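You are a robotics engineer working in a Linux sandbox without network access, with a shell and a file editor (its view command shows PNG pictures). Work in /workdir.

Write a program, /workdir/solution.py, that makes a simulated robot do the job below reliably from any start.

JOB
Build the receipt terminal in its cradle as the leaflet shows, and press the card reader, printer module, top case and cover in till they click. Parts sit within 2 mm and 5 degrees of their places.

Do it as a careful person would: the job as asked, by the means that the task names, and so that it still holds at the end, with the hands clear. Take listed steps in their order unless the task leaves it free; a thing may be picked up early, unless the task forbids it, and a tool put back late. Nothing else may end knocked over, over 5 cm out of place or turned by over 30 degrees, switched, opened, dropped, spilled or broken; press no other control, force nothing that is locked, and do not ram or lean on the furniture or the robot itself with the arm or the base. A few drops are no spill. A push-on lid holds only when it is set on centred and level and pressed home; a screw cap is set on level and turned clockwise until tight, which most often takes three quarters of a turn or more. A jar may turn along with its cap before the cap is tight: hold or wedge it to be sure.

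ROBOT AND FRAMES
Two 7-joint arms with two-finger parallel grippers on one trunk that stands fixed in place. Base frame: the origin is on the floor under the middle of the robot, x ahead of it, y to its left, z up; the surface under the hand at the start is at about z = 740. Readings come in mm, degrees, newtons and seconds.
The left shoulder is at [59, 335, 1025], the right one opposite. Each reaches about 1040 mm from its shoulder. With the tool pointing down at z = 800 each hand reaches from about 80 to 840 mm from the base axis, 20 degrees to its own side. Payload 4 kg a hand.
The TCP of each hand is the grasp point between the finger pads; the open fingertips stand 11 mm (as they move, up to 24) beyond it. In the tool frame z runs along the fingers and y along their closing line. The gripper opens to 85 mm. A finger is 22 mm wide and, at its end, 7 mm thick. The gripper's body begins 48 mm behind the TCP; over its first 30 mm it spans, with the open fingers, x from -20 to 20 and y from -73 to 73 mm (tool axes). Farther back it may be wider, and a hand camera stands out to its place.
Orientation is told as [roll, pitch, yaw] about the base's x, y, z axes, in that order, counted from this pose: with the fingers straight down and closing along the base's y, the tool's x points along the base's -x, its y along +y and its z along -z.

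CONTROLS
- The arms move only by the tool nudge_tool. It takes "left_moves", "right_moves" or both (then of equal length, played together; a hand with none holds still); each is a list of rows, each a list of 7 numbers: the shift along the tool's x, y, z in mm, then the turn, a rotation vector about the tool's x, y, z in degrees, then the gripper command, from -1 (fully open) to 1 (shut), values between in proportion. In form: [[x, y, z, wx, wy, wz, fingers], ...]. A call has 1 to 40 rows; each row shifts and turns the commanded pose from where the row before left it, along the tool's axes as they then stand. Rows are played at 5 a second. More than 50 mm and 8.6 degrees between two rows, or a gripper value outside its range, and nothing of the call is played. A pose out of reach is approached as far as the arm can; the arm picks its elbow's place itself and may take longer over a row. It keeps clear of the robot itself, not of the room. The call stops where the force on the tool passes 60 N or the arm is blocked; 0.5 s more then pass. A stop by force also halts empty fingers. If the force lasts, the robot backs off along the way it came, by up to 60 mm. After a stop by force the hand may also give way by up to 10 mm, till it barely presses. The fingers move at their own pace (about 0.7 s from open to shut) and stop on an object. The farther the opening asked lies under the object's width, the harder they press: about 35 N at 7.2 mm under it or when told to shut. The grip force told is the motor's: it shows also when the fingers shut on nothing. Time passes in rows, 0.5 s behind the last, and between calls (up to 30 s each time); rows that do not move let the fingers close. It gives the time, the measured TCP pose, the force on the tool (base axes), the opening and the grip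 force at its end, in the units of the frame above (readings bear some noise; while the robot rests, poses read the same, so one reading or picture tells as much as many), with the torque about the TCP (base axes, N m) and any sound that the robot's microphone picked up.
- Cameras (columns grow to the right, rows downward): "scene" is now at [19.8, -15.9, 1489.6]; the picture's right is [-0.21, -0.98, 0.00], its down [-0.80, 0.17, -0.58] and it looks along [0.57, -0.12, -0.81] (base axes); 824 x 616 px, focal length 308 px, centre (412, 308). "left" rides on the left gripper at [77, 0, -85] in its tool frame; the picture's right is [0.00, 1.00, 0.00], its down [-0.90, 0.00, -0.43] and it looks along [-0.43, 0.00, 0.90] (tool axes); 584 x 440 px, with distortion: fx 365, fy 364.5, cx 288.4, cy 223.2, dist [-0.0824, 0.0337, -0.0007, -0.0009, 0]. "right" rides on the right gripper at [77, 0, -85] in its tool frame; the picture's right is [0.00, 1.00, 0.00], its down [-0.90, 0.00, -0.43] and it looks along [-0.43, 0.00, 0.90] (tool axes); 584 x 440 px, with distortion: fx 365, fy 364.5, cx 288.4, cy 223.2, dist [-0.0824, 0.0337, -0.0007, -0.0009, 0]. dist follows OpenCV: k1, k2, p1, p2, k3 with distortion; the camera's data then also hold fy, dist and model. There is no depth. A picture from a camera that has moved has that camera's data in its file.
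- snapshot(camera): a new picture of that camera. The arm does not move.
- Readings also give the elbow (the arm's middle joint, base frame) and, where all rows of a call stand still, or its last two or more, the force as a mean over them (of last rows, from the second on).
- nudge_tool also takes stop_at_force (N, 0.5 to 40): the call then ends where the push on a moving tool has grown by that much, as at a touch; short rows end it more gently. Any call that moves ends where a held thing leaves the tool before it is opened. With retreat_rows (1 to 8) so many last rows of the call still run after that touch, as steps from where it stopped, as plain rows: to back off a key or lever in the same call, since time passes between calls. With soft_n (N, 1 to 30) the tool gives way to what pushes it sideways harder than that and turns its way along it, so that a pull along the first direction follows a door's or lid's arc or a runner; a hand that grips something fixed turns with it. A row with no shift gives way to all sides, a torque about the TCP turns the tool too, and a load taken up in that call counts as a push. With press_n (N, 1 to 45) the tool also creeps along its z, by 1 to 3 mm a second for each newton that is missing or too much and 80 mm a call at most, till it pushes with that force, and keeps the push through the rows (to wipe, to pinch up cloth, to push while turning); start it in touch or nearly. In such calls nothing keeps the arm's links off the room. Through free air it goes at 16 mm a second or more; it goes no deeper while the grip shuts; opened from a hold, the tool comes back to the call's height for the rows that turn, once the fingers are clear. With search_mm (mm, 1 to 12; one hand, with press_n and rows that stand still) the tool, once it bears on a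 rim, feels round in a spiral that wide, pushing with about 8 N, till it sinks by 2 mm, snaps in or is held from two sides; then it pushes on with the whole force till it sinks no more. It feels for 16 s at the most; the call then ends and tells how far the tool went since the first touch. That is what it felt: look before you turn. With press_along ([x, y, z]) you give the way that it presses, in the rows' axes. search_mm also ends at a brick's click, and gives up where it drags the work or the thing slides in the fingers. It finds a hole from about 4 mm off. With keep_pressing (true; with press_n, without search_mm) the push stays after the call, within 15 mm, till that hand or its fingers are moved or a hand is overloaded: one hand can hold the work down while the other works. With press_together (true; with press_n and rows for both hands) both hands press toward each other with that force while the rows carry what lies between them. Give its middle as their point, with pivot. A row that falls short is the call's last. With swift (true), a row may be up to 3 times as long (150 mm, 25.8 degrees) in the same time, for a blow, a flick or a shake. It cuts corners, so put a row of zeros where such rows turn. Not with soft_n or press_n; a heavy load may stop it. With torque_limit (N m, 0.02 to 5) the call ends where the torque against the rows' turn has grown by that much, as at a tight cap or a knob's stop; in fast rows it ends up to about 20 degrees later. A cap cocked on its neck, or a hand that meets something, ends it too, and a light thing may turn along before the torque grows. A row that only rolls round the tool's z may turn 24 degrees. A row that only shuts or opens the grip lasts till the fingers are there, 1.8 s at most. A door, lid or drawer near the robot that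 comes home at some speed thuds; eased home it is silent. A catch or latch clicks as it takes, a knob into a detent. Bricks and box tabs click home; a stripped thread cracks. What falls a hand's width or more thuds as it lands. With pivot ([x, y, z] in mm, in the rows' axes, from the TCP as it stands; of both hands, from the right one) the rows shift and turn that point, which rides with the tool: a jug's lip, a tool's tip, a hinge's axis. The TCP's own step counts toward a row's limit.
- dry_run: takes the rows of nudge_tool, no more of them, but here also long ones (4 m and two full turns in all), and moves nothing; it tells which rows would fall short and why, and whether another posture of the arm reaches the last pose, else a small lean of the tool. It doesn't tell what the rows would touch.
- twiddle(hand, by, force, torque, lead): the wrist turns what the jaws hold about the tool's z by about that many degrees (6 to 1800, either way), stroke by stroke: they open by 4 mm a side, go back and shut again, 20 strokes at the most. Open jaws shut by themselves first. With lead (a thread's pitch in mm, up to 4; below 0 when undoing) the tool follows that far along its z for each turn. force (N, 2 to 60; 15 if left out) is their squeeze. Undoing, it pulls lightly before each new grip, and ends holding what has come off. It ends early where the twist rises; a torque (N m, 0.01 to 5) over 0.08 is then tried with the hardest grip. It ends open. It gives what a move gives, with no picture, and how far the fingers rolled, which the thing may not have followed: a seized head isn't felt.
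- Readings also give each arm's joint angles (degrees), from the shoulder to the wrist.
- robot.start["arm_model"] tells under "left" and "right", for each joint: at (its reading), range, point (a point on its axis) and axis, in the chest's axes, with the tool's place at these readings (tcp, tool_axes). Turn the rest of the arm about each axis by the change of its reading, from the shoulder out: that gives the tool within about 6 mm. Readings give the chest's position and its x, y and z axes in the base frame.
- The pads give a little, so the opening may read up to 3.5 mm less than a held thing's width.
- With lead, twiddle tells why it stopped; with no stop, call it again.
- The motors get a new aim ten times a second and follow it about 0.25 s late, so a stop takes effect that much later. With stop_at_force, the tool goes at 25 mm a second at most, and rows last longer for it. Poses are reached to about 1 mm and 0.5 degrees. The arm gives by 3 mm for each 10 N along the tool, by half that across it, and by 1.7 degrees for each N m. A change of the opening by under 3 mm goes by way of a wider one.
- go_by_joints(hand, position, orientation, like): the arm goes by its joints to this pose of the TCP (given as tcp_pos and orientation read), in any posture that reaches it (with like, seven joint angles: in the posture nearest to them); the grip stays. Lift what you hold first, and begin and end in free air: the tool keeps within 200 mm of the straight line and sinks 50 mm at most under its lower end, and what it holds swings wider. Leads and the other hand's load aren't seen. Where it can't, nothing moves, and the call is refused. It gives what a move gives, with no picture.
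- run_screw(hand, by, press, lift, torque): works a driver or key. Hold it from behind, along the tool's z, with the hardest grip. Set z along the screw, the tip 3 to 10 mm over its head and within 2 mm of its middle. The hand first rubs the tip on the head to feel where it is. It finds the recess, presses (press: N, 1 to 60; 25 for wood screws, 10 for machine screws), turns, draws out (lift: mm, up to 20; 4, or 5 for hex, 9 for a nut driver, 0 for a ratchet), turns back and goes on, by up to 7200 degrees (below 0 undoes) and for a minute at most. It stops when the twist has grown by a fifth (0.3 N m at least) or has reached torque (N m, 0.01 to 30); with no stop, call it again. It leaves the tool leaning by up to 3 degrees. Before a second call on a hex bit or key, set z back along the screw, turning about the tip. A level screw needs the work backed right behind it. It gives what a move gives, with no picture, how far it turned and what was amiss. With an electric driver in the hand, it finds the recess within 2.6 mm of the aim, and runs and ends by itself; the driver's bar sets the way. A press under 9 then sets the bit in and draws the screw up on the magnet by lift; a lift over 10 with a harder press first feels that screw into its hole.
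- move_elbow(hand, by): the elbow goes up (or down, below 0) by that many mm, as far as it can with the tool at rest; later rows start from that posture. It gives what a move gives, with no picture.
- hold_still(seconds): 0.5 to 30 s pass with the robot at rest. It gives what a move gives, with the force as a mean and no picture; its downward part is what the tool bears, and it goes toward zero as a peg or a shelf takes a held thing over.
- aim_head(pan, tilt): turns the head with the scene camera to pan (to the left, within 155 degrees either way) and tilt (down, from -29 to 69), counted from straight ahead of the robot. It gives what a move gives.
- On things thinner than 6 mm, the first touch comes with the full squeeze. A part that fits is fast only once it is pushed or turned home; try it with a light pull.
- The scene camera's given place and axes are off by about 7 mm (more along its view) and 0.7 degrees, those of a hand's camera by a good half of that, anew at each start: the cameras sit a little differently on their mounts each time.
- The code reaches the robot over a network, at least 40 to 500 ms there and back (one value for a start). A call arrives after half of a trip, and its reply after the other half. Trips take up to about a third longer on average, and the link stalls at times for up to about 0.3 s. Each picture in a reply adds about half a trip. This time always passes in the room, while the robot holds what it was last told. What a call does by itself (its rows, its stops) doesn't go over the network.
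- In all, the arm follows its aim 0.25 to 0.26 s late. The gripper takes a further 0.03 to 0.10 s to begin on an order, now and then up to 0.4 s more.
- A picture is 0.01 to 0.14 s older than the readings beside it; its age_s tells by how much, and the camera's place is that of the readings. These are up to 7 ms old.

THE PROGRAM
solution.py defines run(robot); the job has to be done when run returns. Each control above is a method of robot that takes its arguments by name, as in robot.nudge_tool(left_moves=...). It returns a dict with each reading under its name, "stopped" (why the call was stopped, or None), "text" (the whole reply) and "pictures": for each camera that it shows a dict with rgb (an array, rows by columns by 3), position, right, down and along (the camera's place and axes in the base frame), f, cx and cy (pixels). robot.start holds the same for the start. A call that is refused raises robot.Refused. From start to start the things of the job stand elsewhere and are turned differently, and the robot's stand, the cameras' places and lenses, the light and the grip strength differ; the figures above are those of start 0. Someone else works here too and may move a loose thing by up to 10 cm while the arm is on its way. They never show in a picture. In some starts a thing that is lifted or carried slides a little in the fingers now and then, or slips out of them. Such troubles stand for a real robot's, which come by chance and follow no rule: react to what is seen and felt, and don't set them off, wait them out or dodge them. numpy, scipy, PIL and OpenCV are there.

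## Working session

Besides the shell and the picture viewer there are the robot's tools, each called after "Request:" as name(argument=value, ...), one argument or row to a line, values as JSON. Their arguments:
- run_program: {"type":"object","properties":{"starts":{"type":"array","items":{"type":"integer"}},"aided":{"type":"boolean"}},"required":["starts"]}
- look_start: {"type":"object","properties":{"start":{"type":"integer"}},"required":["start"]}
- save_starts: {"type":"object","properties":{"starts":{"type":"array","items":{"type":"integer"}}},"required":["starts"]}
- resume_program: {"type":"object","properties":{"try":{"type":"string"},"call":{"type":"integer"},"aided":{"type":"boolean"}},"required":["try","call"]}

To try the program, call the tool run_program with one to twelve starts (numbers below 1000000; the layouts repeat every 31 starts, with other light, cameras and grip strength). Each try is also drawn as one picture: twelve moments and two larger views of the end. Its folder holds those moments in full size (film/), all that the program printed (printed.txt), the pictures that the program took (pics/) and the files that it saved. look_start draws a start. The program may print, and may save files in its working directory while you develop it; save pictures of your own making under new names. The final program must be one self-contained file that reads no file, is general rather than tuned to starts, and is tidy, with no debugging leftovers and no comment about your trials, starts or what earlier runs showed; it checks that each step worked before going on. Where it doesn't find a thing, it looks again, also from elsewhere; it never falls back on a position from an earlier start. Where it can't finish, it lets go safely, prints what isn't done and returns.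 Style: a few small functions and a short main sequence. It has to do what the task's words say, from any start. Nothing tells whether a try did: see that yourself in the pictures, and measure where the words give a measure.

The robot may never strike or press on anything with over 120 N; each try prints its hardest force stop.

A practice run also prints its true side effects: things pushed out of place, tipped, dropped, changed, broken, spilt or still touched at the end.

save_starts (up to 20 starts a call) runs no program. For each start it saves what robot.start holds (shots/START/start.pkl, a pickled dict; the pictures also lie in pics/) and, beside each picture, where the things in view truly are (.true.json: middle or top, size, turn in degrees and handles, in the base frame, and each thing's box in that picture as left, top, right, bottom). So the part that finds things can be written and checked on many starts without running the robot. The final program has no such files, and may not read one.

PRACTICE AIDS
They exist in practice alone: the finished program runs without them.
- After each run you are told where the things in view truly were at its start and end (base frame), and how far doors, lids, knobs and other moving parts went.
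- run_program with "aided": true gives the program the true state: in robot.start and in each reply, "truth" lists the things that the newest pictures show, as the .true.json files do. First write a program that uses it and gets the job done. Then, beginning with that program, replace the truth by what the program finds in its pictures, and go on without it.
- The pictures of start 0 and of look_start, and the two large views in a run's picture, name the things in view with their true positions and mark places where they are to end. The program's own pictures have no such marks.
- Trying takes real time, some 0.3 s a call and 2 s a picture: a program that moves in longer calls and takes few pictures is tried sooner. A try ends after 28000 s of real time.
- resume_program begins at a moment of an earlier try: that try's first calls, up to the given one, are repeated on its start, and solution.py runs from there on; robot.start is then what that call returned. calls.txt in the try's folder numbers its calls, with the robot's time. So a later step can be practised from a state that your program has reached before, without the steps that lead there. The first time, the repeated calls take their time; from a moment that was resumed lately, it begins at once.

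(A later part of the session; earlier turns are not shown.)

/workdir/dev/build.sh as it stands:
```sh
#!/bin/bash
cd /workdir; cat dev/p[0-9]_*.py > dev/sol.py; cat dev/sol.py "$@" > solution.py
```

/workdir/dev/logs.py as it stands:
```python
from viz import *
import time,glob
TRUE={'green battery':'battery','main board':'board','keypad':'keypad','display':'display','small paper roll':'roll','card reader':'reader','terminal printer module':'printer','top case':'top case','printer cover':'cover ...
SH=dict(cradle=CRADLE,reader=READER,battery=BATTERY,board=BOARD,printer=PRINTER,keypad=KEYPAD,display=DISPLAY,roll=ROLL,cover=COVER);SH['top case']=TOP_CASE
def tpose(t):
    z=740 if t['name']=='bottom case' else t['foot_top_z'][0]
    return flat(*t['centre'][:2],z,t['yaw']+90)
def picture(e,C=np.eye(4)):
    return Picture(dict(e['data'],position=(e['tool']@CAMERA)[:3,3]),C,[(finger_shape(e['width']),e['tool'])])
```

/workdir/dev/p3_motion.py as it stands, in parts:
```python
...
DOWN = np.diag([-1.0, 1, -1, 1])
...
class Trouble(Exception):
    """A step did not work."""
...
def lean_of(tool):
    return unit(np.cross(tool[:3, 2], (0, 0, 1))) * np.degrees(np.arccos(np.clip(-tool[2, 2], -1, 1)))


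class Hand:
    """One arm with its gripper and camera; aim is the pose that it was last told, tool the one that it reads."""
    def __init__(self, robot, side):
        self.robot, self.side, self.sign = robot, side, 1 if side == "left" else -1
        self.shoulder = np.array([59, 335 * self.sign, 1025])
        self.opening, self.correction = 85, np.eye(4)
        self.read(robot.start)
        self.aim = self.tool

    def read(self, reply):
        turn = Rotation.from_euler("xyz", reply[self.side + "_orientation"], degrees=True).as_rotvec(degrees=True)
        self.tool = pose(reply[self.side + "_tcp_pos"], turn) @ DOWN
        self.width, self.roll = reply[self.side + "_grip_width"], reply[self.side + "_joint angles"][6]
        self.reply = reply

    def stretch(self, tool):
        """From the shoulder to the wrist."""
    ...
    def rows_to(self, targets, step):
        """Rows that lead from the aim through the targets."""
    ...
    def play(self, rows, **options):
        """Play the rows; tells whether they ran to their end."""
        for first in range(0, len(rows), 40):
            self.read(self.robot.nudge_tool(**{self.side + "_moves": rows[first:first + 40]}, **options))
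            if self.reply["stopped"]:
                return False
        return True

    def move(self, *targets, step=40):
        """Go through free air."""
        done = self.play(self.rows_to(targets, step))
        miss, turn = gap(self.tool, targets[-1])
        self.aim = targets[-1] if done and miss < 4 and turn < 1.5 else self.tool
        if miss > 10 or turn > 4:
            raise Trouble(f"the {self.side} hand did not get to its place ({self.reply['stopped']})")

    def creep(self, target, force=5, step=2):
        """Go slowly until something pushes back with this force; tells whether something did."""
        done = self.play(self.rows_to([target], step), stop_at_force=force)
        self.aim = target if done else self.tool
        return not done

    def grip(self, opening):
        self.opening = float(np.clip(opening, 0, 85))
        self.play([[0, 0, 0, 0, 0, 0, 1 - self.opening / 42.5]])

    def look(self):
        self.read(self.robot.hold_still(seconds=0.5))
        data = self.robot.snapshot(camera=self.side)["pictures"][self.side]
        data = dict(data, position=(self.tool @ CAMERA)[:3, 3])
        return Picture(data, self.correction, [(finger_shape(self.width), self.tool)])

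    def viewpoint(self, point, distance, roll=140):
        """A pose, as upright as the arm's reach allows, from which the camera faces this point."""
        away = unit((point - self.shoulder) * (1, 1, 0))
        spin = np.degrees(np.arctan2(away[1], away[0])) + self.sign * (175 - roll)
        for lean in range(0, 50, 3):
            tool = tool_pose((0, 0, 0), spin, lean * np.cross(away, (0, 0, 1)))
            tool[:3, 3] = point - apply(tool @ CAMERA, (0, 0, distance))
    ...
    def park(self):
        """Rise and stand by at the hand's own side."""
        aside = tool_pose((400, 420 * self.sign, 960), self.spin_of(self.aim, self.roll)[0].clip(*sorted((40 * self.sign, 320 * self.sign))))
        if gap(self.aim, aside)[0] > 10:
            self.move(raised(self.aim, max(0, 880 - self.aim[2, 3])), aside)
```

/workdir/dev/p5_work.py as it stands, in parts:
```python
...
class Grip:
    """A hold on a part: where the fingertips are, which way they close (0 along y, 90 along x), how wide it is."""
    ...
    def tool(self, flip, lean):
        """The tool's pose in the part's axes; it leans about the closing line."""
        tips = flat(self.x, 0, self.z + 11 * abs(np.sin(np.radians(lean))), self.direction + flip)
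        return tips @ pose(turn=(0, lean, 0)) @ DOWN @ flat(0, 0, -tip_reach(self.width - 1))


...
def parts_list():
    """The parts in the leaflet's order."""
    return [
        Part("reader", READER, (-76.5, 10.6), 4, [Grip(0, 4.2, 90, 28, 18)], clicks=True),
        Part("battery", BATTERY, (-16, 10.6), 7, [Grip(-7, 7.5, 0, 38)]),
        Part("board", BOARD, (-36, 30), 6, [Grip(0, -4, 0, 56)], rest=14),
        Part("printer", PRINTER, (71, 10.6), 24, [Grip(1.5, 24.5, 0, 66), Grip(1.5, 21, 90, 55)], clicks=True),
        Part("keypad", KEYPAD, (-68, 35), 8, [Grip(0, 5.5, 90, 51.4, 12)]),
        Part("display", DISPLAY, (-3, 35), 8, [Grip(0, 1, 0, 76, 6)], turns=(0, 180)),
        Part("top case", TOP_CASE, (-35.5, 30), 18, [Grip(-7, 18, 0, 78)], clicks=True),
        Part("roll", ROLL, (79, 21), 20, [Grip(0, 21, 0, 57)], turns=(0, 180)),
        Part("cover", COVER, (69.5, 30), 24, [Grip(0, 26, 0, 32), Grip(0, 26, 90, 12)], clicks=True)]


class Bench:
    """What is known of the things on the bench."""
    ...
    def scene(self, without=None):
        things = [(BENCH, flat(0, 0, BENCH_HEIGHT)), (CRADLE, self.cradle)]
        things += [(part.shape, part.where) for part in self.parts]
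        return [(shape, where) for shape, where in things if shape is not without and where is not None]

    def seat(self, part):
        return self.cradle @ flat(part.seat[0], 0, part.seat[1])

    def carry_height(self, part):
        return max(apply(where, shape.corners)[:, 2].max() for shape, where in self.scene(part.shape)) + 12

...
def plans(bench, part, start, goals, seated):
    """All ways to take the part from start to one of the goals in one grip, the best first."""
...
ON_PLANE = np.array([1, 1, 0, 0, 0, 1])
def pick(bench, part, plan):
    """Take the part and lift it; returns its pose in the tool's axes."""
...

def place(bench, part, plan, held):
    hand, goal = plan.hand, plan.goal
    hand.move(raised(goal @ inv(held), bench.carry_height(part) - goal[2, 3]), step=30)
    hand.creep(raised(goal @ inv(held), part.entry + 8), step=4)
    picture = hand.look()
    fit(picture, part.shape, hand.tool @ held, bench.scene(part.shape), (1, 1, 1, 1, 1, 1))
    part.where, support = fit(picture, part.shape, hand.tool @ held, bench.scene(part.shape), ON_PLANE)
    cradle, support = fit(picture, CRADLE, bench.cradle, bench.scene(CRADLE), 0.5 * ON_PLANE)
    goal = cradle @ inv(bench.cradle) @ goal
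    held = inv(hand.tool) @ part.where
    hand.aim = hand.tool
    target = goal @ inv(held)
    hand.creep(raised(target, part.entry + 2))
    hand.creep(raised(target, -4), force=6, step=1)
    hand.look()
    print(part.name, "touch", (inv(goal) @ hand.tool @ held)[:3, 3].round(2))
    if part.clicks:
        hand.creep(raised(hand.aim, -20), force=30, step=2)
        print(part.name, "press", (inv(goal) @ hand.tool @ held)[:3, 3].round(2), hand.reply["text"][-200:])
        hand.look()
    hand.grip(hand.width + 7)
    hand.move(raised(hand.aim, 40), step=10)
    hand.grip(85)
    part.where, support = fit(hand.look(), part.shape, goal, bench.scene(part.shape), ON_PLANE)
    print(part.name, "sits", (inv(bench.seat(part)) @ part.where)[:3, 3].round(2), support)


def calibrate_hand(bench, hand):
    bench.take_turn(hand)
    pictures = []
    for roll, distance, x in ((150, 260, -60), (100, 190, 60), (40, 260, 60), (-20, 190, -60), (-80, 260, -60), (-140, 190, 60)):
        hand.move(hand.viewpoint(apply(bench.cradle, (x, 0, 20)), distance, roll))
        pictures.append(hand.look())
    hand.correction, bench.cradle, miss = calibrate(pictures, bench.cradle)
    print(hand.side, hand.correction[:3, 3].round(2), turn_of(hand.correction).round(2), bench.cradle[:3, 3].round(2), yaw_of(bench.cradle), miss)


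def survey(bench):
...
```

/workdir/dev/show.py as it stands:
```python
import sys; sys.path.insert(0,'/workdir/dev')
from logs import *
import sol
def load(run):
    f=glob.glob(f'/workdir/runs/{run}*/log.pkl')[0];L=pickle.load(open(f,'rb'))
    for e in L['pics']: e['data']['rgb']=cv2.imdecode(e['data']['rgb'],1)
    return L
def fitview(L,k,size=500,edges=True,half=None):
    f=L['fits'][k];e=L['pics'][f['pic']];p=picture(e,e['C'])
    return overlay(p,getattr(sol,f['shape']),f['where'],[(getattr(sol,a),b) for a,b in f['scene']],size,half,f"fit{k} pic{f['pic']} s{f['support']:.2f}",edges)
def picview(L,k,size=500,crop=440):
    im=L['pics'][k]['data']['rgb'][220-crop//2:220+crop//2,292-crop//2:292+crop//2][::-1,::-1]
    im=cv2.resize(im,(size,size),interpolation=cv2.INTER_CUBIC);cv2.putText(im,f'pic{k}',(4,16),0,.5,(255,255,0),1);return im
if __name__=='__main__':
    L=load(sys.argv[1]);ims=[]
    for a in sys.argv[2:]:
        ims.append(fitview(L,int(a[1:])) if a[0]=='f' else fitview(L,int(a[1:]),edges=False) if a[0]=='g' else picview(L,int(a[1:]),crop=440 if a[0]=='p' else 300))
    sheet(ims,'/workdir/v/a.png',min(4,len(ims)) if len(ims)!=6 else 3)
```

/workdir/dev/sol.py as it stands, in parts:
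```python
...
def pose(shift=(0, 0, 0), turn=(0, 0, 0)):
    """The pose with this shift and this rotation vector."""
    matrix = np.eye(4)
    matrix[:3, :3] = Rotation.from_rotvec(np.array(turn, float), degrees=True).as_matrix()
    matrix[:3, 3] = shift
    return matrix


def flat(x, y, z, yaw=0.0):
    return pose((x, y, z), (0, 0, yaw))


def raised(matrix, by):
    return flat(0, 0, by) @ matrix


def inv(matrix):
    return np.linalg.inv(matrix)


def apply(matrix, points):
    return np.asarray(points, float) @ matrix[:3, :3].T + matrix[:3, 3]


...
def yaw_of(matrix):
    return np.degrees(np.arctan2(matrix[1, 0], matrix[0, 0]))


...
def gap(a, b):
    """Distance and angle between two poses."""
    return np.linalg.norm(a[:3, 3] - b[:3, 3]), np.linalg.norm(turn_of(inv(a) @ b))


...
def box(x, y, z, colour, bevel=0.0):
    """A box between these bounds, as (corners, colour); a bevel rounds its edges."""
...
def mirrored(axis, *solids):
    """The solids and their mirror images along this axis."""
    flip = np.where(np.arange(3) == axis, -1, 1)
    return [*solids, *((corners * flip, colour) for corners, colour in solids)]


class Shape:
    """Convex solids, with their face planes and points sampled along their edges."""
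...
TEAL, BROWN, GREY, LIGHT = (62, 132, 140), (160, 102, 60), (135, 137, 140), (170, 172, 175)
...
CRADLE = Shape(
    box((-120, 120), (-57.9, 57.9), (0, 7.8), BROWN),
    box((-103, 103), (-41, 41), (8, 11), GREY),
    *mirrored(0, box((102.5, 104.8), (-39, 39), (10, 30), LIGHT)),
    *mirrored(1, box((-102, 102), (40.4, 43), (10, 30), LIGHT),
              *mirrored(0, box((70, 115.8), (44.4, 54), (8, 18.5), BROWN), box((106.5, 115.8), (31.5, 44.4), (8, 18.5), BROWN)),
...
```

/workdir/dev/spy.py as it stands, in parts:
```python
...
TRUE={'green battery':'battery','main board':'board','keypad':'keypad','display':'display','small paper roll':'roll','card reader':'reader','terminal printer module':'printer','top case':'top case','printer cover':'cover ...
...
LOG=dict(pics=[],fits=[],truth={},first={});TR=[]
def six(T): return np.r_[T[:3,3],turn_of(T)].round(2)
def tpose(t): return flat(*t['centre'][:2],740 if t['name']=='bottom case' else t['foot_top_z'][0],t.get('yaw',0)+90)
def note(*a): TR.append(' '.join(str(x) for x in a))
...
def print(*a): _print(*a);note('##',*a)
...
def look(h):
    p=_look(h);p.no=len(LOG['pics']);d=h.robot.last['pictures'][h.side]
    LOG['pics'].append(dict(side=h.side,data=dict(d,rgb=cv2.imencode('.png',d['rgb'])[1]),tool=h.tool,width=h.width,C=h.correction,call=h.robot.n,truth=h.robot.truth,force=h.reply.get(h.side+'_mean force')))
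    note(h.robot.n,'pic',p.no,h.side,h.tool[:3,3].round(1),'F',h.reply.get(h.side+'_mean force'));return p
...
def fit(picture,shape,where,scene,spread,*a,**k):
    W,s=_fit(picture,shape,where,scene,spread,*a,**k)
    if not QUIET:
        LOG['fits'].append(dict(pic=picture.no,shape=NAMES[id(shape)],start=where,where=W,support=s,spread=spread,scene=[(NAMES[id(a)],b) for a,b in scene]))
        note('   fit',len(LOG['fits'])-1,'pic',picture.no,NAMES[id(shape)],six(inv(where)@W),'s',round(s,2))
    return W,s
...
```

Request:
run_program(
  starts=[11],
)

```text
start 11: the program ran to its end; ended at 320 s after 158 calls; force stops 0; side effects: none; picture: runs/009_start11/film.png
truly, at the start (base frame, mm): green battery middle [727.0, 174.0, 749.0], turned -84.0 degrees; main board middle [468.0, 279.0, 757.0], turned -74.0 degrees; keypad middle [463.0, -78.0, 746.0], turned -15.0 degrees; display middle [399.0, 144.0, 745.0], turned -149.0 degrees; small paper roll middle [611.0, 358.0, 755.0], turned 171.0 degrees; card reader middle [597.0, -59.0, 745.0], turned 81.0 degrees; terminal printer module middle [635.0, 239.0, 756.0], turned -97.0 degrees; top case middle [387.0, -223.0, 756.0], turned 137.0 degrees; printer cover middle [701.0, -182.0, 757.0], turned 172.0 degrees; bottom case middle [595.0, 60.0, 765.0], turned -90.0 degrees; roll rest middle [700.0, 330.0, 744.0], turned 0.0 degrees; terminal leaflet middle [889.0, 60.0, 873.0], turned -90.0 degrees; pink display cloth middle [844.0, -262.0, 760.0]
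truly, at the end (base frame, mm): green battery middle [727.0, 174.0, 749.0], turned -84.0 degrees; main board middle [468.0, 279.0, 757.0], turned -74.0 degrees; keypad middle [463.0, -78.0, 746.0], turned -15.0 degrees; display middle [399.0, 144.0, 745.0], turned -149.0 degrees; small paper roll middle [611.0, 358.0, 755.0], turned 171.0 degrees; card reader middle [597.0, -59.0, 745.0], turned 81.0 degrees; terminal printer module middle [635.0, 239.0, 756.0], turned -97.0 degrees; top case middle [387.0, -223.0, 756.0], turned 137.0 degrees; printer cover middle [701.0, -182.0, 757.0], turned 172.0 degrees; bottom case middle [595.0, 60.0, 765.0], turned -90.0 degrees; terminal leaflet middle [889.0, 60.0, 873.0], turned -90.0 degrees; roll rest middle [700.0, 330.0, 744.0], turned 0.0 degrees; pink display cloth middle [844.0, -262.0, 760.0]
l 520 0 -0.1, 0.1 -0.3, 0.1 -0.6,-0.1  0.3,-0.5  0.0,-0.2  0.2,-0.1  0.3, 0.7 off [0. 0.] [0.2 0.  0.  0. ]
l 520 1 -0.3, 0.5 -0.3,-0.7 -0.4, 0.3 -0.2,-0.2  1.2,-0.2  0.2,-0.4  0.0,-0.2 off [-0.1  0.6] [ 0.7  0.  -0.1  0.1]
l 520 2  0.0,-0.3  0.0,-0.2  0.4,-0.5 -0.6, 0.7 -0.5,-0.8 -0.7, 0.7  0.7,-0.5 off [0.5 0.6] [ 1.   0.1 -0.  -0. ]
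l 520 3  0.1,-0.8 -0.3, 0.2 -0.1, 0.0 -0.2, 0.1 -0.1, 0.2 -0.2, 0.2  0.1, 0.0 off [0.5 0.1] [-1.9  0.1 -0.  -0. ]
l 700 0  0.2, 0.5  0.1, 0.4 -0.9, 0.2 -0.7, 0.3 -0.7, 0.5 -1.3, 0.2 -1.1, 0.3 off [0. 0.] [-1.06  0.03  0.1   0.1 ]
l 700 1 -0.9, 0.0 -0.9, 0.7  0.8,-0.7 -0.1, 0.6  0.3,-0.4  0.0, 0.7 -0.1, 0.4 off [ 0.6 -0.9] [-2.15  0.03  0.1   0.1 ]
l 700 2 -1.3, 0.6  0.8,-0.2 -0.5,-0.3  1.1,-0.2 -0.5,-0.1  0.3,-0.2  0.2,-0.5 off [-0.1  0.6] [-1.2   0.03  0.1   0.1 ]
l 700 3 -1.2,-0.9 -1.6, 1.0  0.3,-0.7  0.2, 0.5  0.0, 0.5 -0.8, 0.7  0.1,-0.2 off [ 2.1 -0.6] [-2.29  0.03  0.1   0.1 ]
r 520 0 -0.5, 0.2 -0.3, 0.1 -0.4, 0.3 -0.1,-0.7  0.0,-0.4  0.1,-0.4  0.2,-0.4 off [0. 0.] [-0.2  0.   0.  -0.1]
r 520 1 -0.1,-0.1  0.2, 0.1 -0.2, 0.1 -0.3, 0.2  0.1,-1.1  0.3, 0.7 -0.1, 0.7 off [ 0.1 -0.4] [-0.2  0.   0.  -0.1]
r 520 2  0.8,-0.4 -0.2, 0.5 -0.2, 0.5 -0.2,-0.6 -0.8,-0.4  0.0,-0.2  0.1, 0.6 off [ 0.4 -0. ] [ 0.5  0.   0.  -0.1]
r 520 3 -0.2,-0.3 -0.3, 0.0 -0.2,-0.2 -0.3,-0.2 -0.1, 0.1 -0.1, 0.3 -0.1,-0.1 off [0.9 0.3] [-1.5  0.   0.  -0.1]
r 700 0 -0.5,-1.0 -0.6,-0.6 -0.5,-0.4 -1.0,-0.5 -1.2,-0.5 -1.2,-1.4 -1.0,-0.3 off [0. 0.] [-1.9   0.03 -0.1   0.1 ]
r 700 1 -1.6, 0.0 -0.6,-1.0 -0.7, 0.5  0.9, 0.2  0.3,-0.1  0.1, 0.1 -0.3, 0.3 off [ 1.3 -0. ] [-2.4  -0.07 -0.1   0.1 ]
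r 700 2 -0.8,-0.8  0.0,-0.5 -0.1, 0.7 -1.1, 0.6  0.1,-0.7 -0.1, 0.5  1.1,-0.5 off [0.6 0.5] [-0.97  0.03 -0.1   0.1 ]
r 700 3 -2.9,-0.2 -0.6,-1.5  0.1, 0.7 -1.2,-0.4 -0.6,-0.2  0.1, 0.0  0.1, 0.0 off [3.5 1.1] [-3.35 -0.07 -0.1   0.1 ]
```

View /workdir/v/a.png

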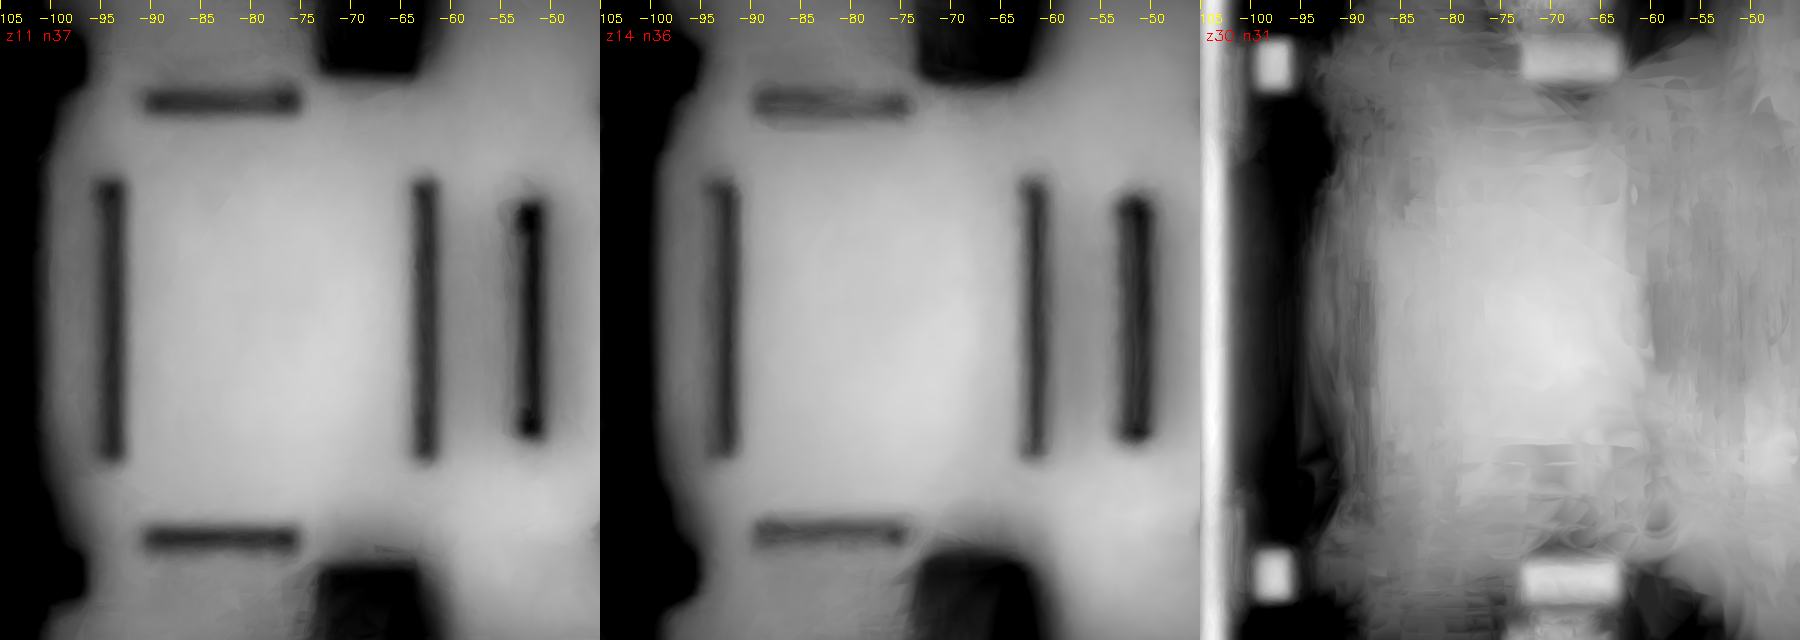

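```bash
cd /workdir; python - <<'E'
s=open('dev/p3_motion.py').read()
a=s.index('    def move(');b=s.index('    def grip(')
s=s[:a]+'''    def move(self, *targets, step=40):
        """Go through free air."""
        for _ in range(2):
            done = self.play(self.rows_to(targets, step))
            miss, turn = gap(self.tool, targets[-1])
            if done and miss < 3 and turn < 1.5:
                self.aim = targets[-1]
                return
            self.aim, targets = self.tool, targets[-1:]
            if not done:
                break
        if miss > 6 or turn > 3:
            raise Trouble(f"the {self.side} hand did not get to its place ({self.reply['stopped']})")

    def creep(self, target, force=5, step=2):
        """Go slowly until something pushes back with this force; tells whether something did."""
        done = self.play(self.rows_to([target], step), stop_at_force=force)
        self.aim = target if done else self.tool
        return not done

    def settle(self):
        self.read(self.robot.hold_still(seconds=0.5))

    def search(self, radius, force):
        """Push down lightly and feel round for the way in."""
        self.play([[0, 0, 0, 0, 0, 0, 1 - self.opening / 42.5]], press_n=force, search_mm=radius,
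                  press_along=(-self.tool[2, :3]).tolist())
        self.aim = self.tool

'''+s[b:]
s=s.replace('''        self.read(self.robot.hold_still(seconds=0.5))
        data =''','''        self.settle()
        data =''')
s=s.replace('''        self.reply = reply
''','''        self.reply = reply
        self.clicked |= "snap" in str(reply.get("heard"))
''').replace("self.opening, self.correction = 85, np.eye(4)","self.opening, self.correction, self.clicked = 85, np.eye(4), False")
open('dev/p3_motion.py','w').write(s)
s=open('dev/p5_work.py').read()
s=s.replace('(-76.5, 10.6), 4, [Grip(0, 4.2, 90, 28, 18)]','(-77.8, 10.6), 4, [Grip(0, 6, 90, 28, 12)]').replace('(71, 10.6), 24, [Grip(1.5, 24.5, 0, 66)','(69.5, 10.8), 24, [Grip(1.5, 24.5, 0, 71)').replace('(79, 21)','(78, 21)')
a=s.index('def place(');b=s.index('def calibrate_hand')
s=s[:a]+'''def place(bench, part, plan, held):
    hand, goal = plan.hand, plan.goal
    hand.move(raised(goal @ inv(held), bench.carry_height(part) - goal[2, 3]), step=30)
    hand.creep(raised(goal @ inv(held), part.entry + 8), step=4)
    picture = hand.look()
    fit(picture, part.shape, hand.tool @ held, bench.scene(part.shape), (1, 1, 1, 1, 1, 1))
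    part.where, support = fit(picture, part.shape, hand.tool @ held, bench.scene(part.shape), ON_PLANE)
    fit(picture, CRADLE, bench.cradle, bench.scene(CRADLE), 0.5 * ON_PLANE)
    held = inv(hand.tool) @ part.where
    hand.aim = hand.tool
    target = pose(OFFSET) @ goal @ inv(held)
    hand.clicked = False
    hand.creep(raised(target, part.entry + 2))
    hand.creep(raised(target, -6), force=5, step=1)
    off = (inv(goal) @ hand.tool @ held)[:3, 3]
    print(part.name, "touch", off.round(2), hand.clicked)
    if off[2] > 1.5:
        hand.search(3, 10)
        print(part.name, "search", (inv(goal) @ hand.tool @ held)[:3, 3].round(2), hand.clicked)
        hand.creep(raised(hand.aim, -10), force=3, step=1)
        fit(hand.look(), part.shape, hand.tool @ held, bench.scene(part.shape), (1, 1, 1, 2, 2, 1))
    if part.clicks and not hand.clicked:
        hand.creep(raised(hand.aim, -20), force=15, step=2)
        print(part.name, "press", (inv(goal) @ hand.tool @ held)[:3, 3].round(2), hand.clicked)
    hand.grip(hand.width + 5)
    hand.move(raised(hand.aim, 40), step=10)
    hand.grip(85)
    part.where, support = fit(hand.look(), part.shape, goal, bench.scene(part.shape), ON_PLANE)
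    print(part.name, "sits", (inv(bench.seat(part)) @ part.where)[:3, 3].round(2), round(support, 2))


'''+s[b:]
open('dev/p5_work.py','w').write(s)
E
cat > dev/t_aided.py <<'E'


def main(robot):
    global OFFSET
    bench=Bench([Hand(robot,'left'),Hand(robot,'right')])
    survey(bench)
    bench.cradle=tpose(LOG['truth']['cradle'])
    OFFSET={60:(1.3,1,0),-40:(-1.3,1,0),-90:(0,0,0)}[bench.cradle[1,3]]
    for hand in bench.hands[::-1]: calibrate_hand(bench,hand)
    if not any(OFFSET):
        hand.grip(10);out=[]
        for z in (23,20,18,16.5,15,13):
            T=bench.cradle@flat(-84,0,z+24,90)@DOWN
            hand.move(raised(T,20));hand.creep(T);hand.creep(pose((-16,0,0))@T,2,.5);hand.settle();p=apply(inv(bench.cradle),hand.tool[:3,3])
            out.append((round(30-p[2]+24,1),round(p[0]+102.5-hand.width/2,1)));hand.creep(T);hand.move(raised(T,20))
        print(np.array(out).T);hand.move(raised(T,60))
    for part in bench.parts: part.where=tpose(LOG['truth'][part.name])
    for part in bench.parts:
        for attempt in range(3):
            try:
                part.where=tpose(LOG['truth'][part.name])
                plan=plans(bench,part,part.where,[bench.seat(part)@flat(0,0,0,t) for t in part.turns],True)[0]
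                note('##',part.name,plan.hand.side,round(plan.cost,1),plan.grip,lean_of(plan.tool).round())
                held=pick(bench,part,plan)
                place(bench,part,plan,held);break
            except Trouble as e: print(e)
    for hand in bench.hands: hand.park()
E
bash dev/build.sh dev/spy.py dev/t_aided.py
```

```text
(no output)
```

Request:
run_program(
  starts=[11,18,9],
  aided=true,
)

```text
start 11: the program ran to its end; ended at 516 s after 276 calls; force stops 0; side effects: none; picture: runs/010_start11/film.png
truly, at the start (base frame, mm): green battery middle [727.0, 174.0, 749.0], turned -84.0 degrees; main board middle [468.0, 279.0, 757.0], turned -74.0 degrees; keypad middle [463.0, -78.0, 746.0], turned -15.0 degrees; display middle [399.0, 144.0, 745.0], turned -149.0 degrees; small paper roll middle [611.0, 358.0, 755.0], turned 171.0 degrees; card reader middle [597.0, -59.0, 745.0], turned 81.0 degrees; terminal printer module middle [635.0, 239.0, 756.0], turned -97.0 degrees; top case middle [387.0, -223.0, 756.0], turned 137.0 degrees; printer cover middle [701.0, -182.0, 757.0], turned 172.0 degrees; bottom case middle [595.0, 60.0, 765.0], turned -90.0 degrees; roll rest middle [700.0, 330.0, 744.0], turned 0.0 degrees; terminal leaflet middle [889.0, 60.0, 873.0], turned -90.0 degrees; pink display cloth middle [844.0, -262.0, 760.0]
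truly, at the end (base frame, mm): keypad middle [527.0, 60.0, 782.0], turned -90.0 degrees; display middle [592.0, 60.0, 781.0], turned -90.0 degrees; small paper roll middle [673.0, 58.0, 770.0], turned -90.0 degrees; terminal printer module middle [664.0, 60.0, 767.0], turned -90.0 degrees; top case middle [559.0, 60.0, 786.0], turned -90.0 degrees; printer cover middle [664.0, 60.0, 788.0], turned -90.0 degrees; module nest middle [555.0, -475.0, 750.0], turned -86.0 degrees; board rest middle [468.0, 279.0, 747.0], turned 14.0 degrees; bare printer module middle [678.0, -520.0, 756.0], turned 82.0 degrees; roll rest middle [700.0, 330.0, 744.0], turned 0.0 degrees
right [-1.73  2.95 -5.4 ] [ 0.33  0.08 -0.11] [595.1   60.06 740.  ] -0.057190869355527696 0.2003632514653913
left [ 2.05  0.49 -3.28] [-0.1   0.23  0.36] [595.18  60.01 740.  ] -0.03457392116136408 0.22279613335735793
the left hand did not get to its place (stopped in row 3 (left hand): the held thing left the tool; the commanded pose is now the measured one)
reader touch [1.05 0.09 8.3 ] False
reader search [7.4  0.54 3.6 ] False
reader press [7.75 0.04 3.8 ] False
reader sits [0.96 1.29 0.  ] 0.67
battery touch [0.48 0.64 1.38] False
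battery sits [0.64 0.65 0.  ] 0.77
board touch [2.01 0.39 2.5 ] False
board search [ 0.47  0.19 -1.  ] False
board sits [-0.1 -0.5  0. ] 0.75
printer touch [0.28 0.71 0.2 ] True
printer sits [0.39 0.35 0.  ] 0.54
keypad touch [ 0.67 -0.01  0.8 ] False
keypad sits [0.71 0.16 0.  ] 0.8
display touch [0.3  0.19 0.8 ] False
display sits [0.18 0.32 0.  ] 0.89
top case touch [0.46 0.47 0.2 ] True
top case sits [0.7  0.02 0.  ] 0.84
roll touch [1.56 0.67 2.2 ] False
roll search [-0.38 -2.31  1.8 ] False
roll sits [-2.46 -0.42  0.  ] 0.77
cover touch [-0.03  1.49  3.81] False
cover search [ 0.03 -0.37 -0.08] True
cover sits [-0.1  -0.12  0.  ] 0.87

start 18: the program ran to its end; ended at 549 s after 278 calls; force stops 0; side effects: none; picture: runs/010_start18/film.png
truly, at the start (base frame, mm): green battery middle [529.0, 94.0, 749.0], turned 123.0 degrees; main board middle [565.0, 175.0, 757.0], turned -88.0 degrees; keypad middle [422.0, -166.0, 746.0], turned -39.0 degrees; display middle [558.0, -186.0, 745.0], turned -131.0 degrees; small paper roll middle [530.0, 308.0, 755.0], turned -147.0 degrees; card reader middle [368.0, -39.0, 745.0], turned 74.0 degrees; terminal printer module middle [718.0, 140.0, 756.0], turned -157.0 degrees; top case middle [511.0, -345.0, 756.0], turned -79.0 degrees; printer cover middle [683.0, -270.0, 757.0], turned 120.0 degrees; bottom case middle [595.0, -40.0, 765.0], turned -90.0 degrees; board rest middle [565.0, 175.0, 747.0], turned 0.0 degrees
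truly, at the end (base frame, mm): keypad middle [527.0, -40.0, 782.0], turned -90.0 degrees; display middle [592.0, -40.0, 781.0], turned -90.0 degrees; small paper roll middle [673.0, -41.0, 770.0], turned -90.0 degrees; terminal printer module middle [665.0, -40.0, 767.0], turned -90.0 degrees; top case middle [560.0, -40.0, 786.0], turned -90.0 degrees; printer cover middle [665.0, -40.0, 788.0], turned -90.0 degrees; module nest middle [555.0, -575.0, 750.0], turned -86.0 degrees; board rest middle [565.0, 175.0, 747.0], turned 0.0 degrees; bare printer module middle [678.0, -620.0, 756.0], turned 82.0 degrees; roll rest middle [700.0, 230.0, 744.0], turned 0.0 degrees
right [-1.72  0.2  -9.18] [0.03 0.11 0.5 ] [595.15 -39.82 740.  ] -0.028564227062116858 0.21736238826766713
left [-0.65  0.18 -8.69] [-0.35 -0.5   0.45] [595.18 -39.77 740.  ] 0.005020504343751877 0.22876906091763208
the left hand did not get to its place (stopped in row 3 (left hand): the held thing left the tool; the commanded pose is now the measured one)
reader touch [-1.91  1.44  6.9 ] False
reader search [5.24 1.85 2.91] False
reader press [6.95 4.01 3.12] False
reader sits [-0.05  2.14  0.  ] 0.58
battery touch [-0.48  0.88  0.42] False
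battery sits [-0.54  0.49  0.  ] 0.84
board touch [-1.8  -0.22 -0.6 ] False
board sits [-1.25 -0.37  0.  ] 0.74
printer touch [ -3.39 -18.36  18.63] True
printer search [ 5.52 -2.4  -7.98] True
printer sits [0.17 0.28 0.  ] 0.75
keypad touch [-1.32  1.41  0.7 ] False
keypad sits [-1.22  1.6   0.  ] 0.85
display touch [-0.92  0.6   0.8 ] False
display sits [-0.54  0.7   0.  ] 0.99
top case touch [-1.39  0.68  0.2 ] True
top case sits [-1.19  0.69  0.  ] 0.86
roll touch [-1.92  1.19  2.01] False
roll search [ 0.   -1.71  1.1 ] False
roll sits [-4.19 -0.14  0.  ] 0.87
cover touch [-0.22  0.59 13.6 ] False
cover search [ 2.02 -0.76 -1.56] True
cover sits [ 1.22 -0.29  0.  ] 0.87

start 9: the program ran to its end; ended at 536 s after 308 calls; force stops 0; side effects: none; picture: runs/010_start9/film.png
truly, at the start (base frame, mm): green battery middle [447.0, 181.0, 749.0], turned -110.0 degrees; main board middle [572.0, 114.0, 757.0], turned -92.0 degrees; keypad middle [402.0, -235.0, 746.0], turned -119.0 degrees; display middle [510.0, -361.0, 745.0], turned 148.0 degrees; small paper roll middle [552.0, 239.0, 755.0], turned -57.0 degrees; card reader middle [430.0, 51.0, 745.0], turned 161.0 degrees; terminal printer module middle [669.0, 17.0, 756.0], turned -40.0 degrees; top case middle [648.0, -370.0, 756.0], turned -169.0 degrees; printer cover middle [689.0, -220.0, 757.0], turned -159.0 degrees; board rest middle [572.0, 114.0, 747.0], turned -4.0 degrees; roll rest middle [700.0, 180.0, 744.0], turned 0.0 degrees; bottom case middle [595.0, -90.0, 765.0], turned -90.0 degrees; yellow display cloth middle [815.0, 365.0, 754.0]
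truly, at the end (base frame, mm): main board middle [559.0, -91.0, 773.0], turned -90.0 degrees; keypad middle [527.0, -91.0, 782.0], turned -90.0 degrees; display middle [592.0, -90.0, 781.0], turned -90.0 degrees; terminal printer module middle [665.0, -90.0, 767.0], turned -90.0 degrees; top case middle [559.0, -90.0, 786.0], turned -90.0 degrees; printer cover middle [666.0, -98.0, 794.0], turned -90.0 degrees; module nest middle [555.0, -625.0, 750.0], turned -86.0 degrees; board rest middle [572.0, 114.0, 747.0], turned -4.0 degrees; bare printer module middle [678.0, -670.0, 756.0], turned 82.0 degrees; bottom case middle [595.0, -90.0, 765.0], turned -90.0 degrees; roll rest middle [700.0, 180.0, 744.0], turned 0.0 degrees
right [ 0.95 -0.89 -1.99] [ 0.42 -0.32 -0.01] [594.88 -89.78 740.  ] 0.0111332707430006 0.21102050082495988
left [-0.46  1.74  1.36] [0.32 0.08 0.28] [594.82 -89.78 740.  ] -0.023444808180521658 0.1918010061484596
[[ 6.4  9.6 13.  12.5 15.4 15.9]
 [11.8 13.4 13.8 13.9 13.8 13.2]]
the left hand did not get to its place (stopped in row 3 (left hand): the held thing left the tool; the commanded pose is now the measured one)
reader touch [ 0.37 -0.22  3.9 ] True
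reader search [ 0.33 -1.72  4.1 ] True
reader sits [-0.41 -0.74  0.  ] 0.92
battery touch [-0.29  0.06  1.19] False
battery sits [-0.83  0.25  0.  ] 0.73
board touch [-0.38 -0.48 -0.6 ] False
board sits [-0.62 -1.1   0.  ] 0.75
printer touch [ 0.38 -0.67  0.6 ] True
printer sits [ 0.35 -0.28  0.  ] 0.52
keypad touch [ 0.69 -1.06  1.3 ] False
keypad sits [ 0.9  -0.38  0.  ] 0.76
display touch [0.52 0.1  1.1 ] False
display sits [ 0.88 -0.15  0.  ] 0.95
top case touch [ 0.53 -0.33  0.3 ] True
top case sits [ 0.74 -0.07  0.  ] 0.76
roll touch [0.56 0.25 1.39] False
roll sits [2.37 0.56 0.  ] 0.8
cover touch [-0.79  0.24 15.7 ] False
cover search [-0.8  -9.36 14.19] False
cover press [-0.5  -8.98 14.29] False
cover sits [4.52 0.17 0.  ] 0.41
```

```bash
cd /workdir; sed -n '/## reader left/,/## battery left/p' runs/010_start9/trace.txt | cut -c1-260; sed -n '/## cover touch/,/## cover press/p' runs/010_start9/trace.txt | cut -c1-400;  sed -n '/## printer left/,/## printer sits/p' runs/010_start18/trace.txt | cut -c1-400
```

```text
## reader left 0.0 Grip(x=0, z=6, direction=90, width=28, lean=12) [ 0. -0.  0.]
106 l 9 428.4 52.7 817.7 | 0.0 0.2 161.3 F 0.7 -0.5 0.1 w 52.6  
108 pic 20 left [427.7  52.6 817.3] F [-0.11, 0.12, -0.24]
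   fit 0 pic 20 READER [-0.09 -0.42  0.    0.    0.   -0.27] s 0.96
109 l 2 427.1 52.4 780.0 | -0.1 0.0 161.0 F -0.5 -0.2 -0.7 w 40.4  
110 l 5 stop_a=8 428.0 53.2 771.4 | -0.1 0.1 161.0 F 0.8 -0.2 0.7 w 40.4  
111 l 1 428.1 52.3 773.1 | 0.0 0.1 161.0 F -0.4 -1.1 5.5 w 0.0  
113 pic 21 left [428.1  52.3 773.1] F [-0.29, -0.96, 4.69]
   fit 1 pic 21 READER [-0.31  0.36  0.    0.    0.    0.11] s 0.88
114 l 4 427.5 53.3 779.8 | -0.1 0.2 161.0 F 0.1 0.3 -0.2 w 0.0 stopped in row 3 (left hand): the held thing left the tool; the commanded pose is now the measured one 
## the left hand did not get to its place (stopped in row 3 (left hand): the held thing left the tool; the commanded pose is now the measured one)
## reader left 0.0 Grip(x=0, z=6, direction=90, width=28, lean=12) [ 0. -0.  0.]
115 l 1 428.2 52.3 816.4 | -0.1 -0.2 161.0 F 0.9 -0.3 0.0 w 52.9  
117 pic 22 left [428.1  52.3 816.3] F [-0.01, -0.07, 0.0]
   fit 2 pic 22 READER [-0.12 -0.48  0.    0.    0.   -0.33] s 0.96
118 l 2 429.7 53.0 779.3 | -0.1 -0.3 161.0 F 0.0 -0.8 0.1 w 40.7  
119 l 5 stop_a=8 429.0 52.3 769.7 | -0.1 -0.2 160.5 F -0.6 0.4 0.4 w 40.7  
120 l 1 428.9 52.2 769.9 | 0.0 -0.2 160.5 F 0.1 -0.8 1.0 w 28.0  
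122 pic 23 left [428.9  52.3 769.9] F [0.22, 0.06, 0.55]
   fit 3 pic 23 READER [-0.72  0.15  0.    0.    0.    0.09] s 0.83
123 l 4 429.9 52.0 816.3 | -0.1 -0.3 160.5 F 0.3 -0.2 -0.2 w 28.0  
124 l 14 516.6 -90.4 815.8 | -0.2 0.1 -90.3 F 0.7 0.0 0.0 w 28.0  
125 l 7 stop_a=5 517.3 -90.3 791.7 | -0.3 0.0 -90.4 F 1.0 -0.6 0.8 w 0.1 stopped in row 7 (left hand): the held thing left the tool; the commanded pose is now the measured one 
127 pic 24 left [517.4 -90.3 792. ] F [-0.33, 0.09, 0.07]
   fit 4 pic 24 READER [-0.09 -0.04 -0.05  0.1  -0.05 -0.05] s 0.49
   fit 5 pic 24 READER [-0.09 -0.05  0.    0.   -0.   -0.03] s 0.49
   fit 6 pic 24 CRADLE [-0.28  0.59  0.    0.    0.    0.17] s 0.76
128 l 3 stop_a=5 516.9 -91.9 786.8 | -0.3 0.0 -90.4 F 0.5 0.0 -1.0 w 0.1  
129 l 13 stop_a=5 517.5 -91.1 784.4 | -0.1 -0.1 -90.4 F -0.7 -0.2 0.6 w 0.1 FORCE snap
## reader touch [ 0.37 -0.22  3.9 ] True
130 l 1 press_=10 search=3 press_=[0.0017453283658983095, 0.0017453257076118658, 0.9999969538288953] 517.1 -92.5 784.6 | 0.6 -0.3 -89.8 F 3.1 0.1 6.0 w 0.1  
    ['the left tool went since the first touch: [-0.3, -1.1, 0.0]']
## reader search [ 0.33 -1.72  4.1 ] True
131 l 11 stop_a=3 516.6 -92.8 784.7 | 0.5 -0.1 -90.2 F -0.4 1.3 0.6 w 0.1 FORCE 
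133 pic 25 left [517.  -92.7 784.7] F [-0.43, -0.37, 0.77]
   fit 7 pic 25 READER [-0.58  0.31 -1.47 -1.36  0.31  0.18] s 0.82
134 l 1 517.2 -92.6 785.1 | 0.6 -0.2 -90.1 F -0.3 -0.3 1.7 w 6.1  
135 l 5 517.6 -91.6 824.4 | 0.6 -0.2 -90.1 F -0.5 -0.9 -0.5 w 6.1  
136 l 1 517.6 -91.7 824.4 | 0.5 -0.2 -90.1 F 0.5 0.9 -0.5 w 85.0  
138 pic 26 left [517.6 -91.7 824.4] F [-0.1, 0.05, 0.11]
   fit 8 pic 26 READER [-0.41 -0.74  0.    0.    0.    0.37] s 0.92
## reader sits [-0.41 -0.74  0.  ] 0.92
## battery left 0.0 Grip(x=-7, z=7.5, direction=0, width=38, lean=24) [ 0. -0.  0.]
## cover touch [-0.79  0.24 15.7 ] False
298 r 1 press_=10 search=3 press_=[-0.0069812602979615525, -0.005235836234674429, 0.9999619232868697] 663.4 -99.4 832.0 | 0.3 0.9 0.4 F 2.7 -1.7 7.6 w 31.9  
    ['the right tool went since the first touch: [0.5, -9.5, -1.5]']
## cover search [-0.8  -9.36 14.19] False
299 r 11 stop_a=3 663.4 -99.5 832.1 | 0.4 1.0 0.4 F -0.6 0.0 0.5 w 31.9 FORCE 
301 pic 58 right [663.4 -99.4 832.1] F [0.08, -0.22, 0.65]
   fit 56 pic 58 COVER [-1.97  0.01  1.   -0.1   2.78  0.08] s 0.85
302 r 11 stop_a=15 663.7 -99.1 832.1 | 0.4 0.9 0.4 F 0.4 -0.7 1.0 w 31.9 FORCE 
## cover press [-0.5  -8.98 14.29] False
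## printer left 6.4 Grip(x=1.5, z=24.5, direction=0, width=71, lean=24) [ 0. -6.  0.]
142 l 15 718.9 140.6 828.8 | 0.1 -6.0 -66.8 F -0.4 -0.6 -0.8 w 84.7  
144 pic 35 left [718.9 140.6 828.7] F [0.0, 0.12, 0.06]
   fit 21 pic 35 PRINTER [0.27 0.19 0.   0.   0.   0.11] s 0.76
145 l 2 718.6 140.5 793.9 | 0.1 -6.1 -66.8 F 0.3 -0.2 0.4 w 84.7  
146 l 7 stop_a=8 717.4 141.5 780.6 | 0.1 -6.0 -66.8 F -0.2 -0.1 -0.7 w 84.7  
147 l 1 717.6 141.8 781.4 | 0.2 -6.1 -66.8 F 0.5 -0.5 0.5 w 70.9  
149 pic 36 left [717.6 141.8 781.4] F [-0.15, -0.19, -0.06]
   fit 22 pic 36 PRINTER [-0.15  0.42  0.    0.    0.    0.13] s 0.71
150 l 4 718.2 141.2 830.0 | 0.2 -6.1 -66.8 F 0.1 0.4 0.1 w 70.9  
151 l 37 662.9 -40.1 830.6 | 0.2 -6.1 0.4 F 0.3 -0.3 -0.8 w 70.9  
152 l 2 stop_a=5 662.5 -38.6 823.7 | 0.1 -6.2 0.4 F -0.1 -0.3 0.6 w 70.9  
154 pic 37 left [662.3 -38.7 823.9] F [0.0, -0.05, -0.16]
   fit 23 pic 37 PRINTER [-0.16 -0.03  0.66  0.15  0.09  0.01] s 0.73
   fit 24 pic 37 PRINTER [ 0.4  -0.02  0.    0.   -0.   -0.09] s 0.69
   fit 25 pic 37 CRADLE [-0.65  0.3   0.    0.    0.   -0.06] s 0.82
155 l 3 stop_a=5 661.3 -39.9 818.3 | 0.1 -6.2 -0.1 F 0.3 0.3 0.1 w 70.9  
156 l 33 stop_a=5 658.6 -57.2 810.8 | -1.4 -6.6 -0.4 F -2.2 -6.1 4.3 w 14.6 FORCE snap
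## printer touch [ -3.39 -18.36  18.63] True
157 l 1 press_=10 search=3 press_=[0.11493715049286662, 0.02427026038114265, 0.9930762336787704] 667.5 -42.2 784.2 | -0.1 -6.6 0.0 F 0.9 -0.2 1.4 w 0.0 stopped in row 1 (left hand): it sank and bears again, or is held from two sides; the commanded pose is now the measured one 
    ['the left tool went since the first touch: [6.0, 0.4, -17.5]', 'stopped in row 1 (left hand): it sank and bears again, or is held from two sides; the commanded pose is now the measured one']
## printer search [ 5.52 -2.4  -7.98] True
158 l 11 stop_a=3 667.4 -42.2 784.2 | -0.1 -6.5 0.0 F 0.6 0.1 1.4 w 0.0 FORCE 
160 pic 38 left [667.4 -42.2 784.3] F [0.2, -0.05, 0.03]
   fit 26 pic 38 PRINTER [-2.09  0.01  1.77 -1.16  1.9  -1.11] s 0.55
161 l 1 668.4 -42.5 784.0 | -0.1 -6.5 0.0 F 0.7 0.5 0.0 w 6.0  
162 l 5 668.2 -42.9 823.0 | -0.2 -6.5 0.0 F 0.0 0.6 -0.4 w 6.0  
163 l 1 668.2 -42.8 822.5 | -0.1 -6.5 0.0 F 0.3 -0.5 0.8 w 85.3  
165 pic 39 left [668.2 -42.8 822.5] F [-0.21, -0.11, -0.03]
   fit 27 pic 39 PRINTER [ 0.17  0.28  0.    0.    0.   -0.11] s 0.75
## printer sits [0.17 0.28 0.  ] 0.75
```

```bash
cd /workdir; cat > /tmp/h.py <<'E'
import sys; sys.path.insert(0,'dev')
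from show import *
CASE=Shape(*mirrored(0, box((102.5, 104.8), (-39, 39), (10, 30), LIGHT)),*mirrored(1, box((-102, 102), (40.4, 43), (10, 30), LIGHT)),box((-103, 103), (-41, 41), (8, 11), GREY))
PLATE=Shape(box((-120, 120), (-57.9, 57.9), (0, 7.8), BROWN),*mirrored(1,*mirrored(0, box((70, 115.8), (44.4, 54), (8, 18.5), BROWN), box((106.5, 115.8), (31.5, 44.4), (8, 18.5), BROWN))))
for run in ('010_start18','010_start11'):
  L=load(run);T=tpose(L['first']['cradle'])
  for k,f in enumerate(L['fits']):
    e=L['pics'][f['pic']]
    if e['width']<84 or np.linalg.norm(e['tool'][:2,3]-T[:2,3])>90: continue
    p=picture(e,e['C']);sc=[(getattr(sol,a),b) for a,b in f['scene'] if a!='CRADLE']+[(getattr(sol,f['shape']),f['where'])]
    A,s1=fit(p,CASE,T,sc+[(PLATE,T)],(1,1,0,0,0,.5));B,s2=fit(p,PLATE,T,sc+[(CASE,T)],(1,1,0,0,0,.5))
    t=[t for t in e['truth'] if t['name'] in TRUE and SH[TRUE[t['name']]] is getattr(sol,f['shape'])]
    print(f['shape'][:5],e['side'][0],round(yaw_of(e['tool']@DOWN)),'case',six(inv(T)@A)[[0,1,5]],round(s1,2),'plate',six(inv(T)@B)[[0,1,5]],round(s2,2),'part',six(inv(T)@f['where'])[[0,1,5]],t and (np.array(t[0]['centre'])-T[:3,3],t[0]['foot_top_z'],t[0]['tilt']))
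E
python /tmp/h.py
```

```text
READE l 91 case [-0.61  0.91  0.1 ] 0.91 plate [0.26 0.38 0.04] 0.96 part [-77.67   2.36   0.95] (array([-71.,   3.,  19.]), [754.0, 764.0], 0)
BATTE l 0 case [-0.6   0.43 -0.02] 0.83 plate [ 0.   -0.01 -0.01] 0.93 part [-16.36   0.72  -0.42] (array([-17.,   1.,  20.]), [751.0, 769.0], 0)
BOARD l -180 case [-0.23  0.47  0.01] 0.85 plate [ 0.05  0.04 -0.04] 0.98 part [-37.07  -0.15  -0.08] (array([-37.,   0.,  33.]), [769.0, 776.0], 0)
PRINT l 0 case [ 0.4   0.58 -0.07] 0.78 plate [ 0.42  0.11 -0.04] 1.0 part [69.85  0.51 -0.11] (array([69.,  0., 27.]), [751.0, 783.0], 0)
KEYPA l 90 case [-0.88  0.69  0.19] 0.9 plate [0.21 0.3  0.05] 0.95 part [-69.04   1.82   0.05] (array([-69.,   1.,  42.]), [776.0, 789.0], 0)
DISPL r 0 case [ 1.53  0.67 -0.06] 0.87 plate [ 0.32  0.14 -0.03] 0.98 part [-3.36  0.93 -0.06] (array([-4.,  1., 41.]), [776.0, 785.0], 0)
ROLL l 2 case [0.06 0.85 0.07] 0.67 plate [-0.18  0.42 -0.05] 0.99 part [73.99  0.09 -0.07] (array([78., -1., 30.]), [751.0, 789.0], 20)
COVER r 0 case [0. 0. 0.] 0.0 plate [ 0.12  0.12 -0.01] 0.96 part [70.9  -0.06 -0.15] (array([70.,  0., 48.]), [770.0, 805.0], 0)
READE l 90 case [0.59 0.8  0.06] 0.92 plate [0.27 0.21 0.01] 0.98 part [-76.66   1.34  -0.25] (array([-70.,   0.,  18.]), [751.0, 765.0], 9)
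BATTE l 180 case [ 0.85  0.52 -0.03] 0.86 plate [ 0.23 -0.   -0.03] 0.96 part [-15.18   0.67   0.15] (array([-15.,   1.,  20.]), [751.0, 769.0], 0)
BOARD l -2 case [-0.36 -0.47 -0.1 ] 0.86 plate [ 0.11  0.06 -0.06] 0.94 part [-35.92  -0.47  -0.98] (array([-36.,   0.,  33.]), [769.0, 776.0], 0)
PRINT l 179 case [0.84 0.21 0.11] 0.83 plate [ 0.26 -0.17 -0.07] 0.87 part [70.08  0.31  0.02] (array([70.,  0., 27.]), [751.0, 783.0], 0)
KEYPA l 90 case [0.38 0.18 0.29] 0.86 plate [ 0.36  0.   -0.03] 0.94 part [-67.11   0.22   0.1 ] (array([-67.,   0.,  42.]), [776.0, 789.0], 0)
DISPL l -180 case [-0.13  0.07  0.13] 0.77 plate [ 0.05 -0.26 -0.05] 0.99 part [-2.64  0.34  0.2 ] (array([-2.,  1., 41.]), [776.0, 785.0], 0)
ROLL l -1 case [-0.32  0.8   0.02] 0.64 plate [ 0.26  0.21 -0.03] 0.96 part [75.72 -0.45 -0.87] (array([79., -2., 30.]), [751.0, 789.0], 17)
COVER r 0 case [0. 0. 0.] 0.0 plate [ 0.1   0.06 -0.09] 0.98 part [69.58 -0.15 -0.18] (array([69.,  0., 48.]), [770.0, 805.0], 0)
```

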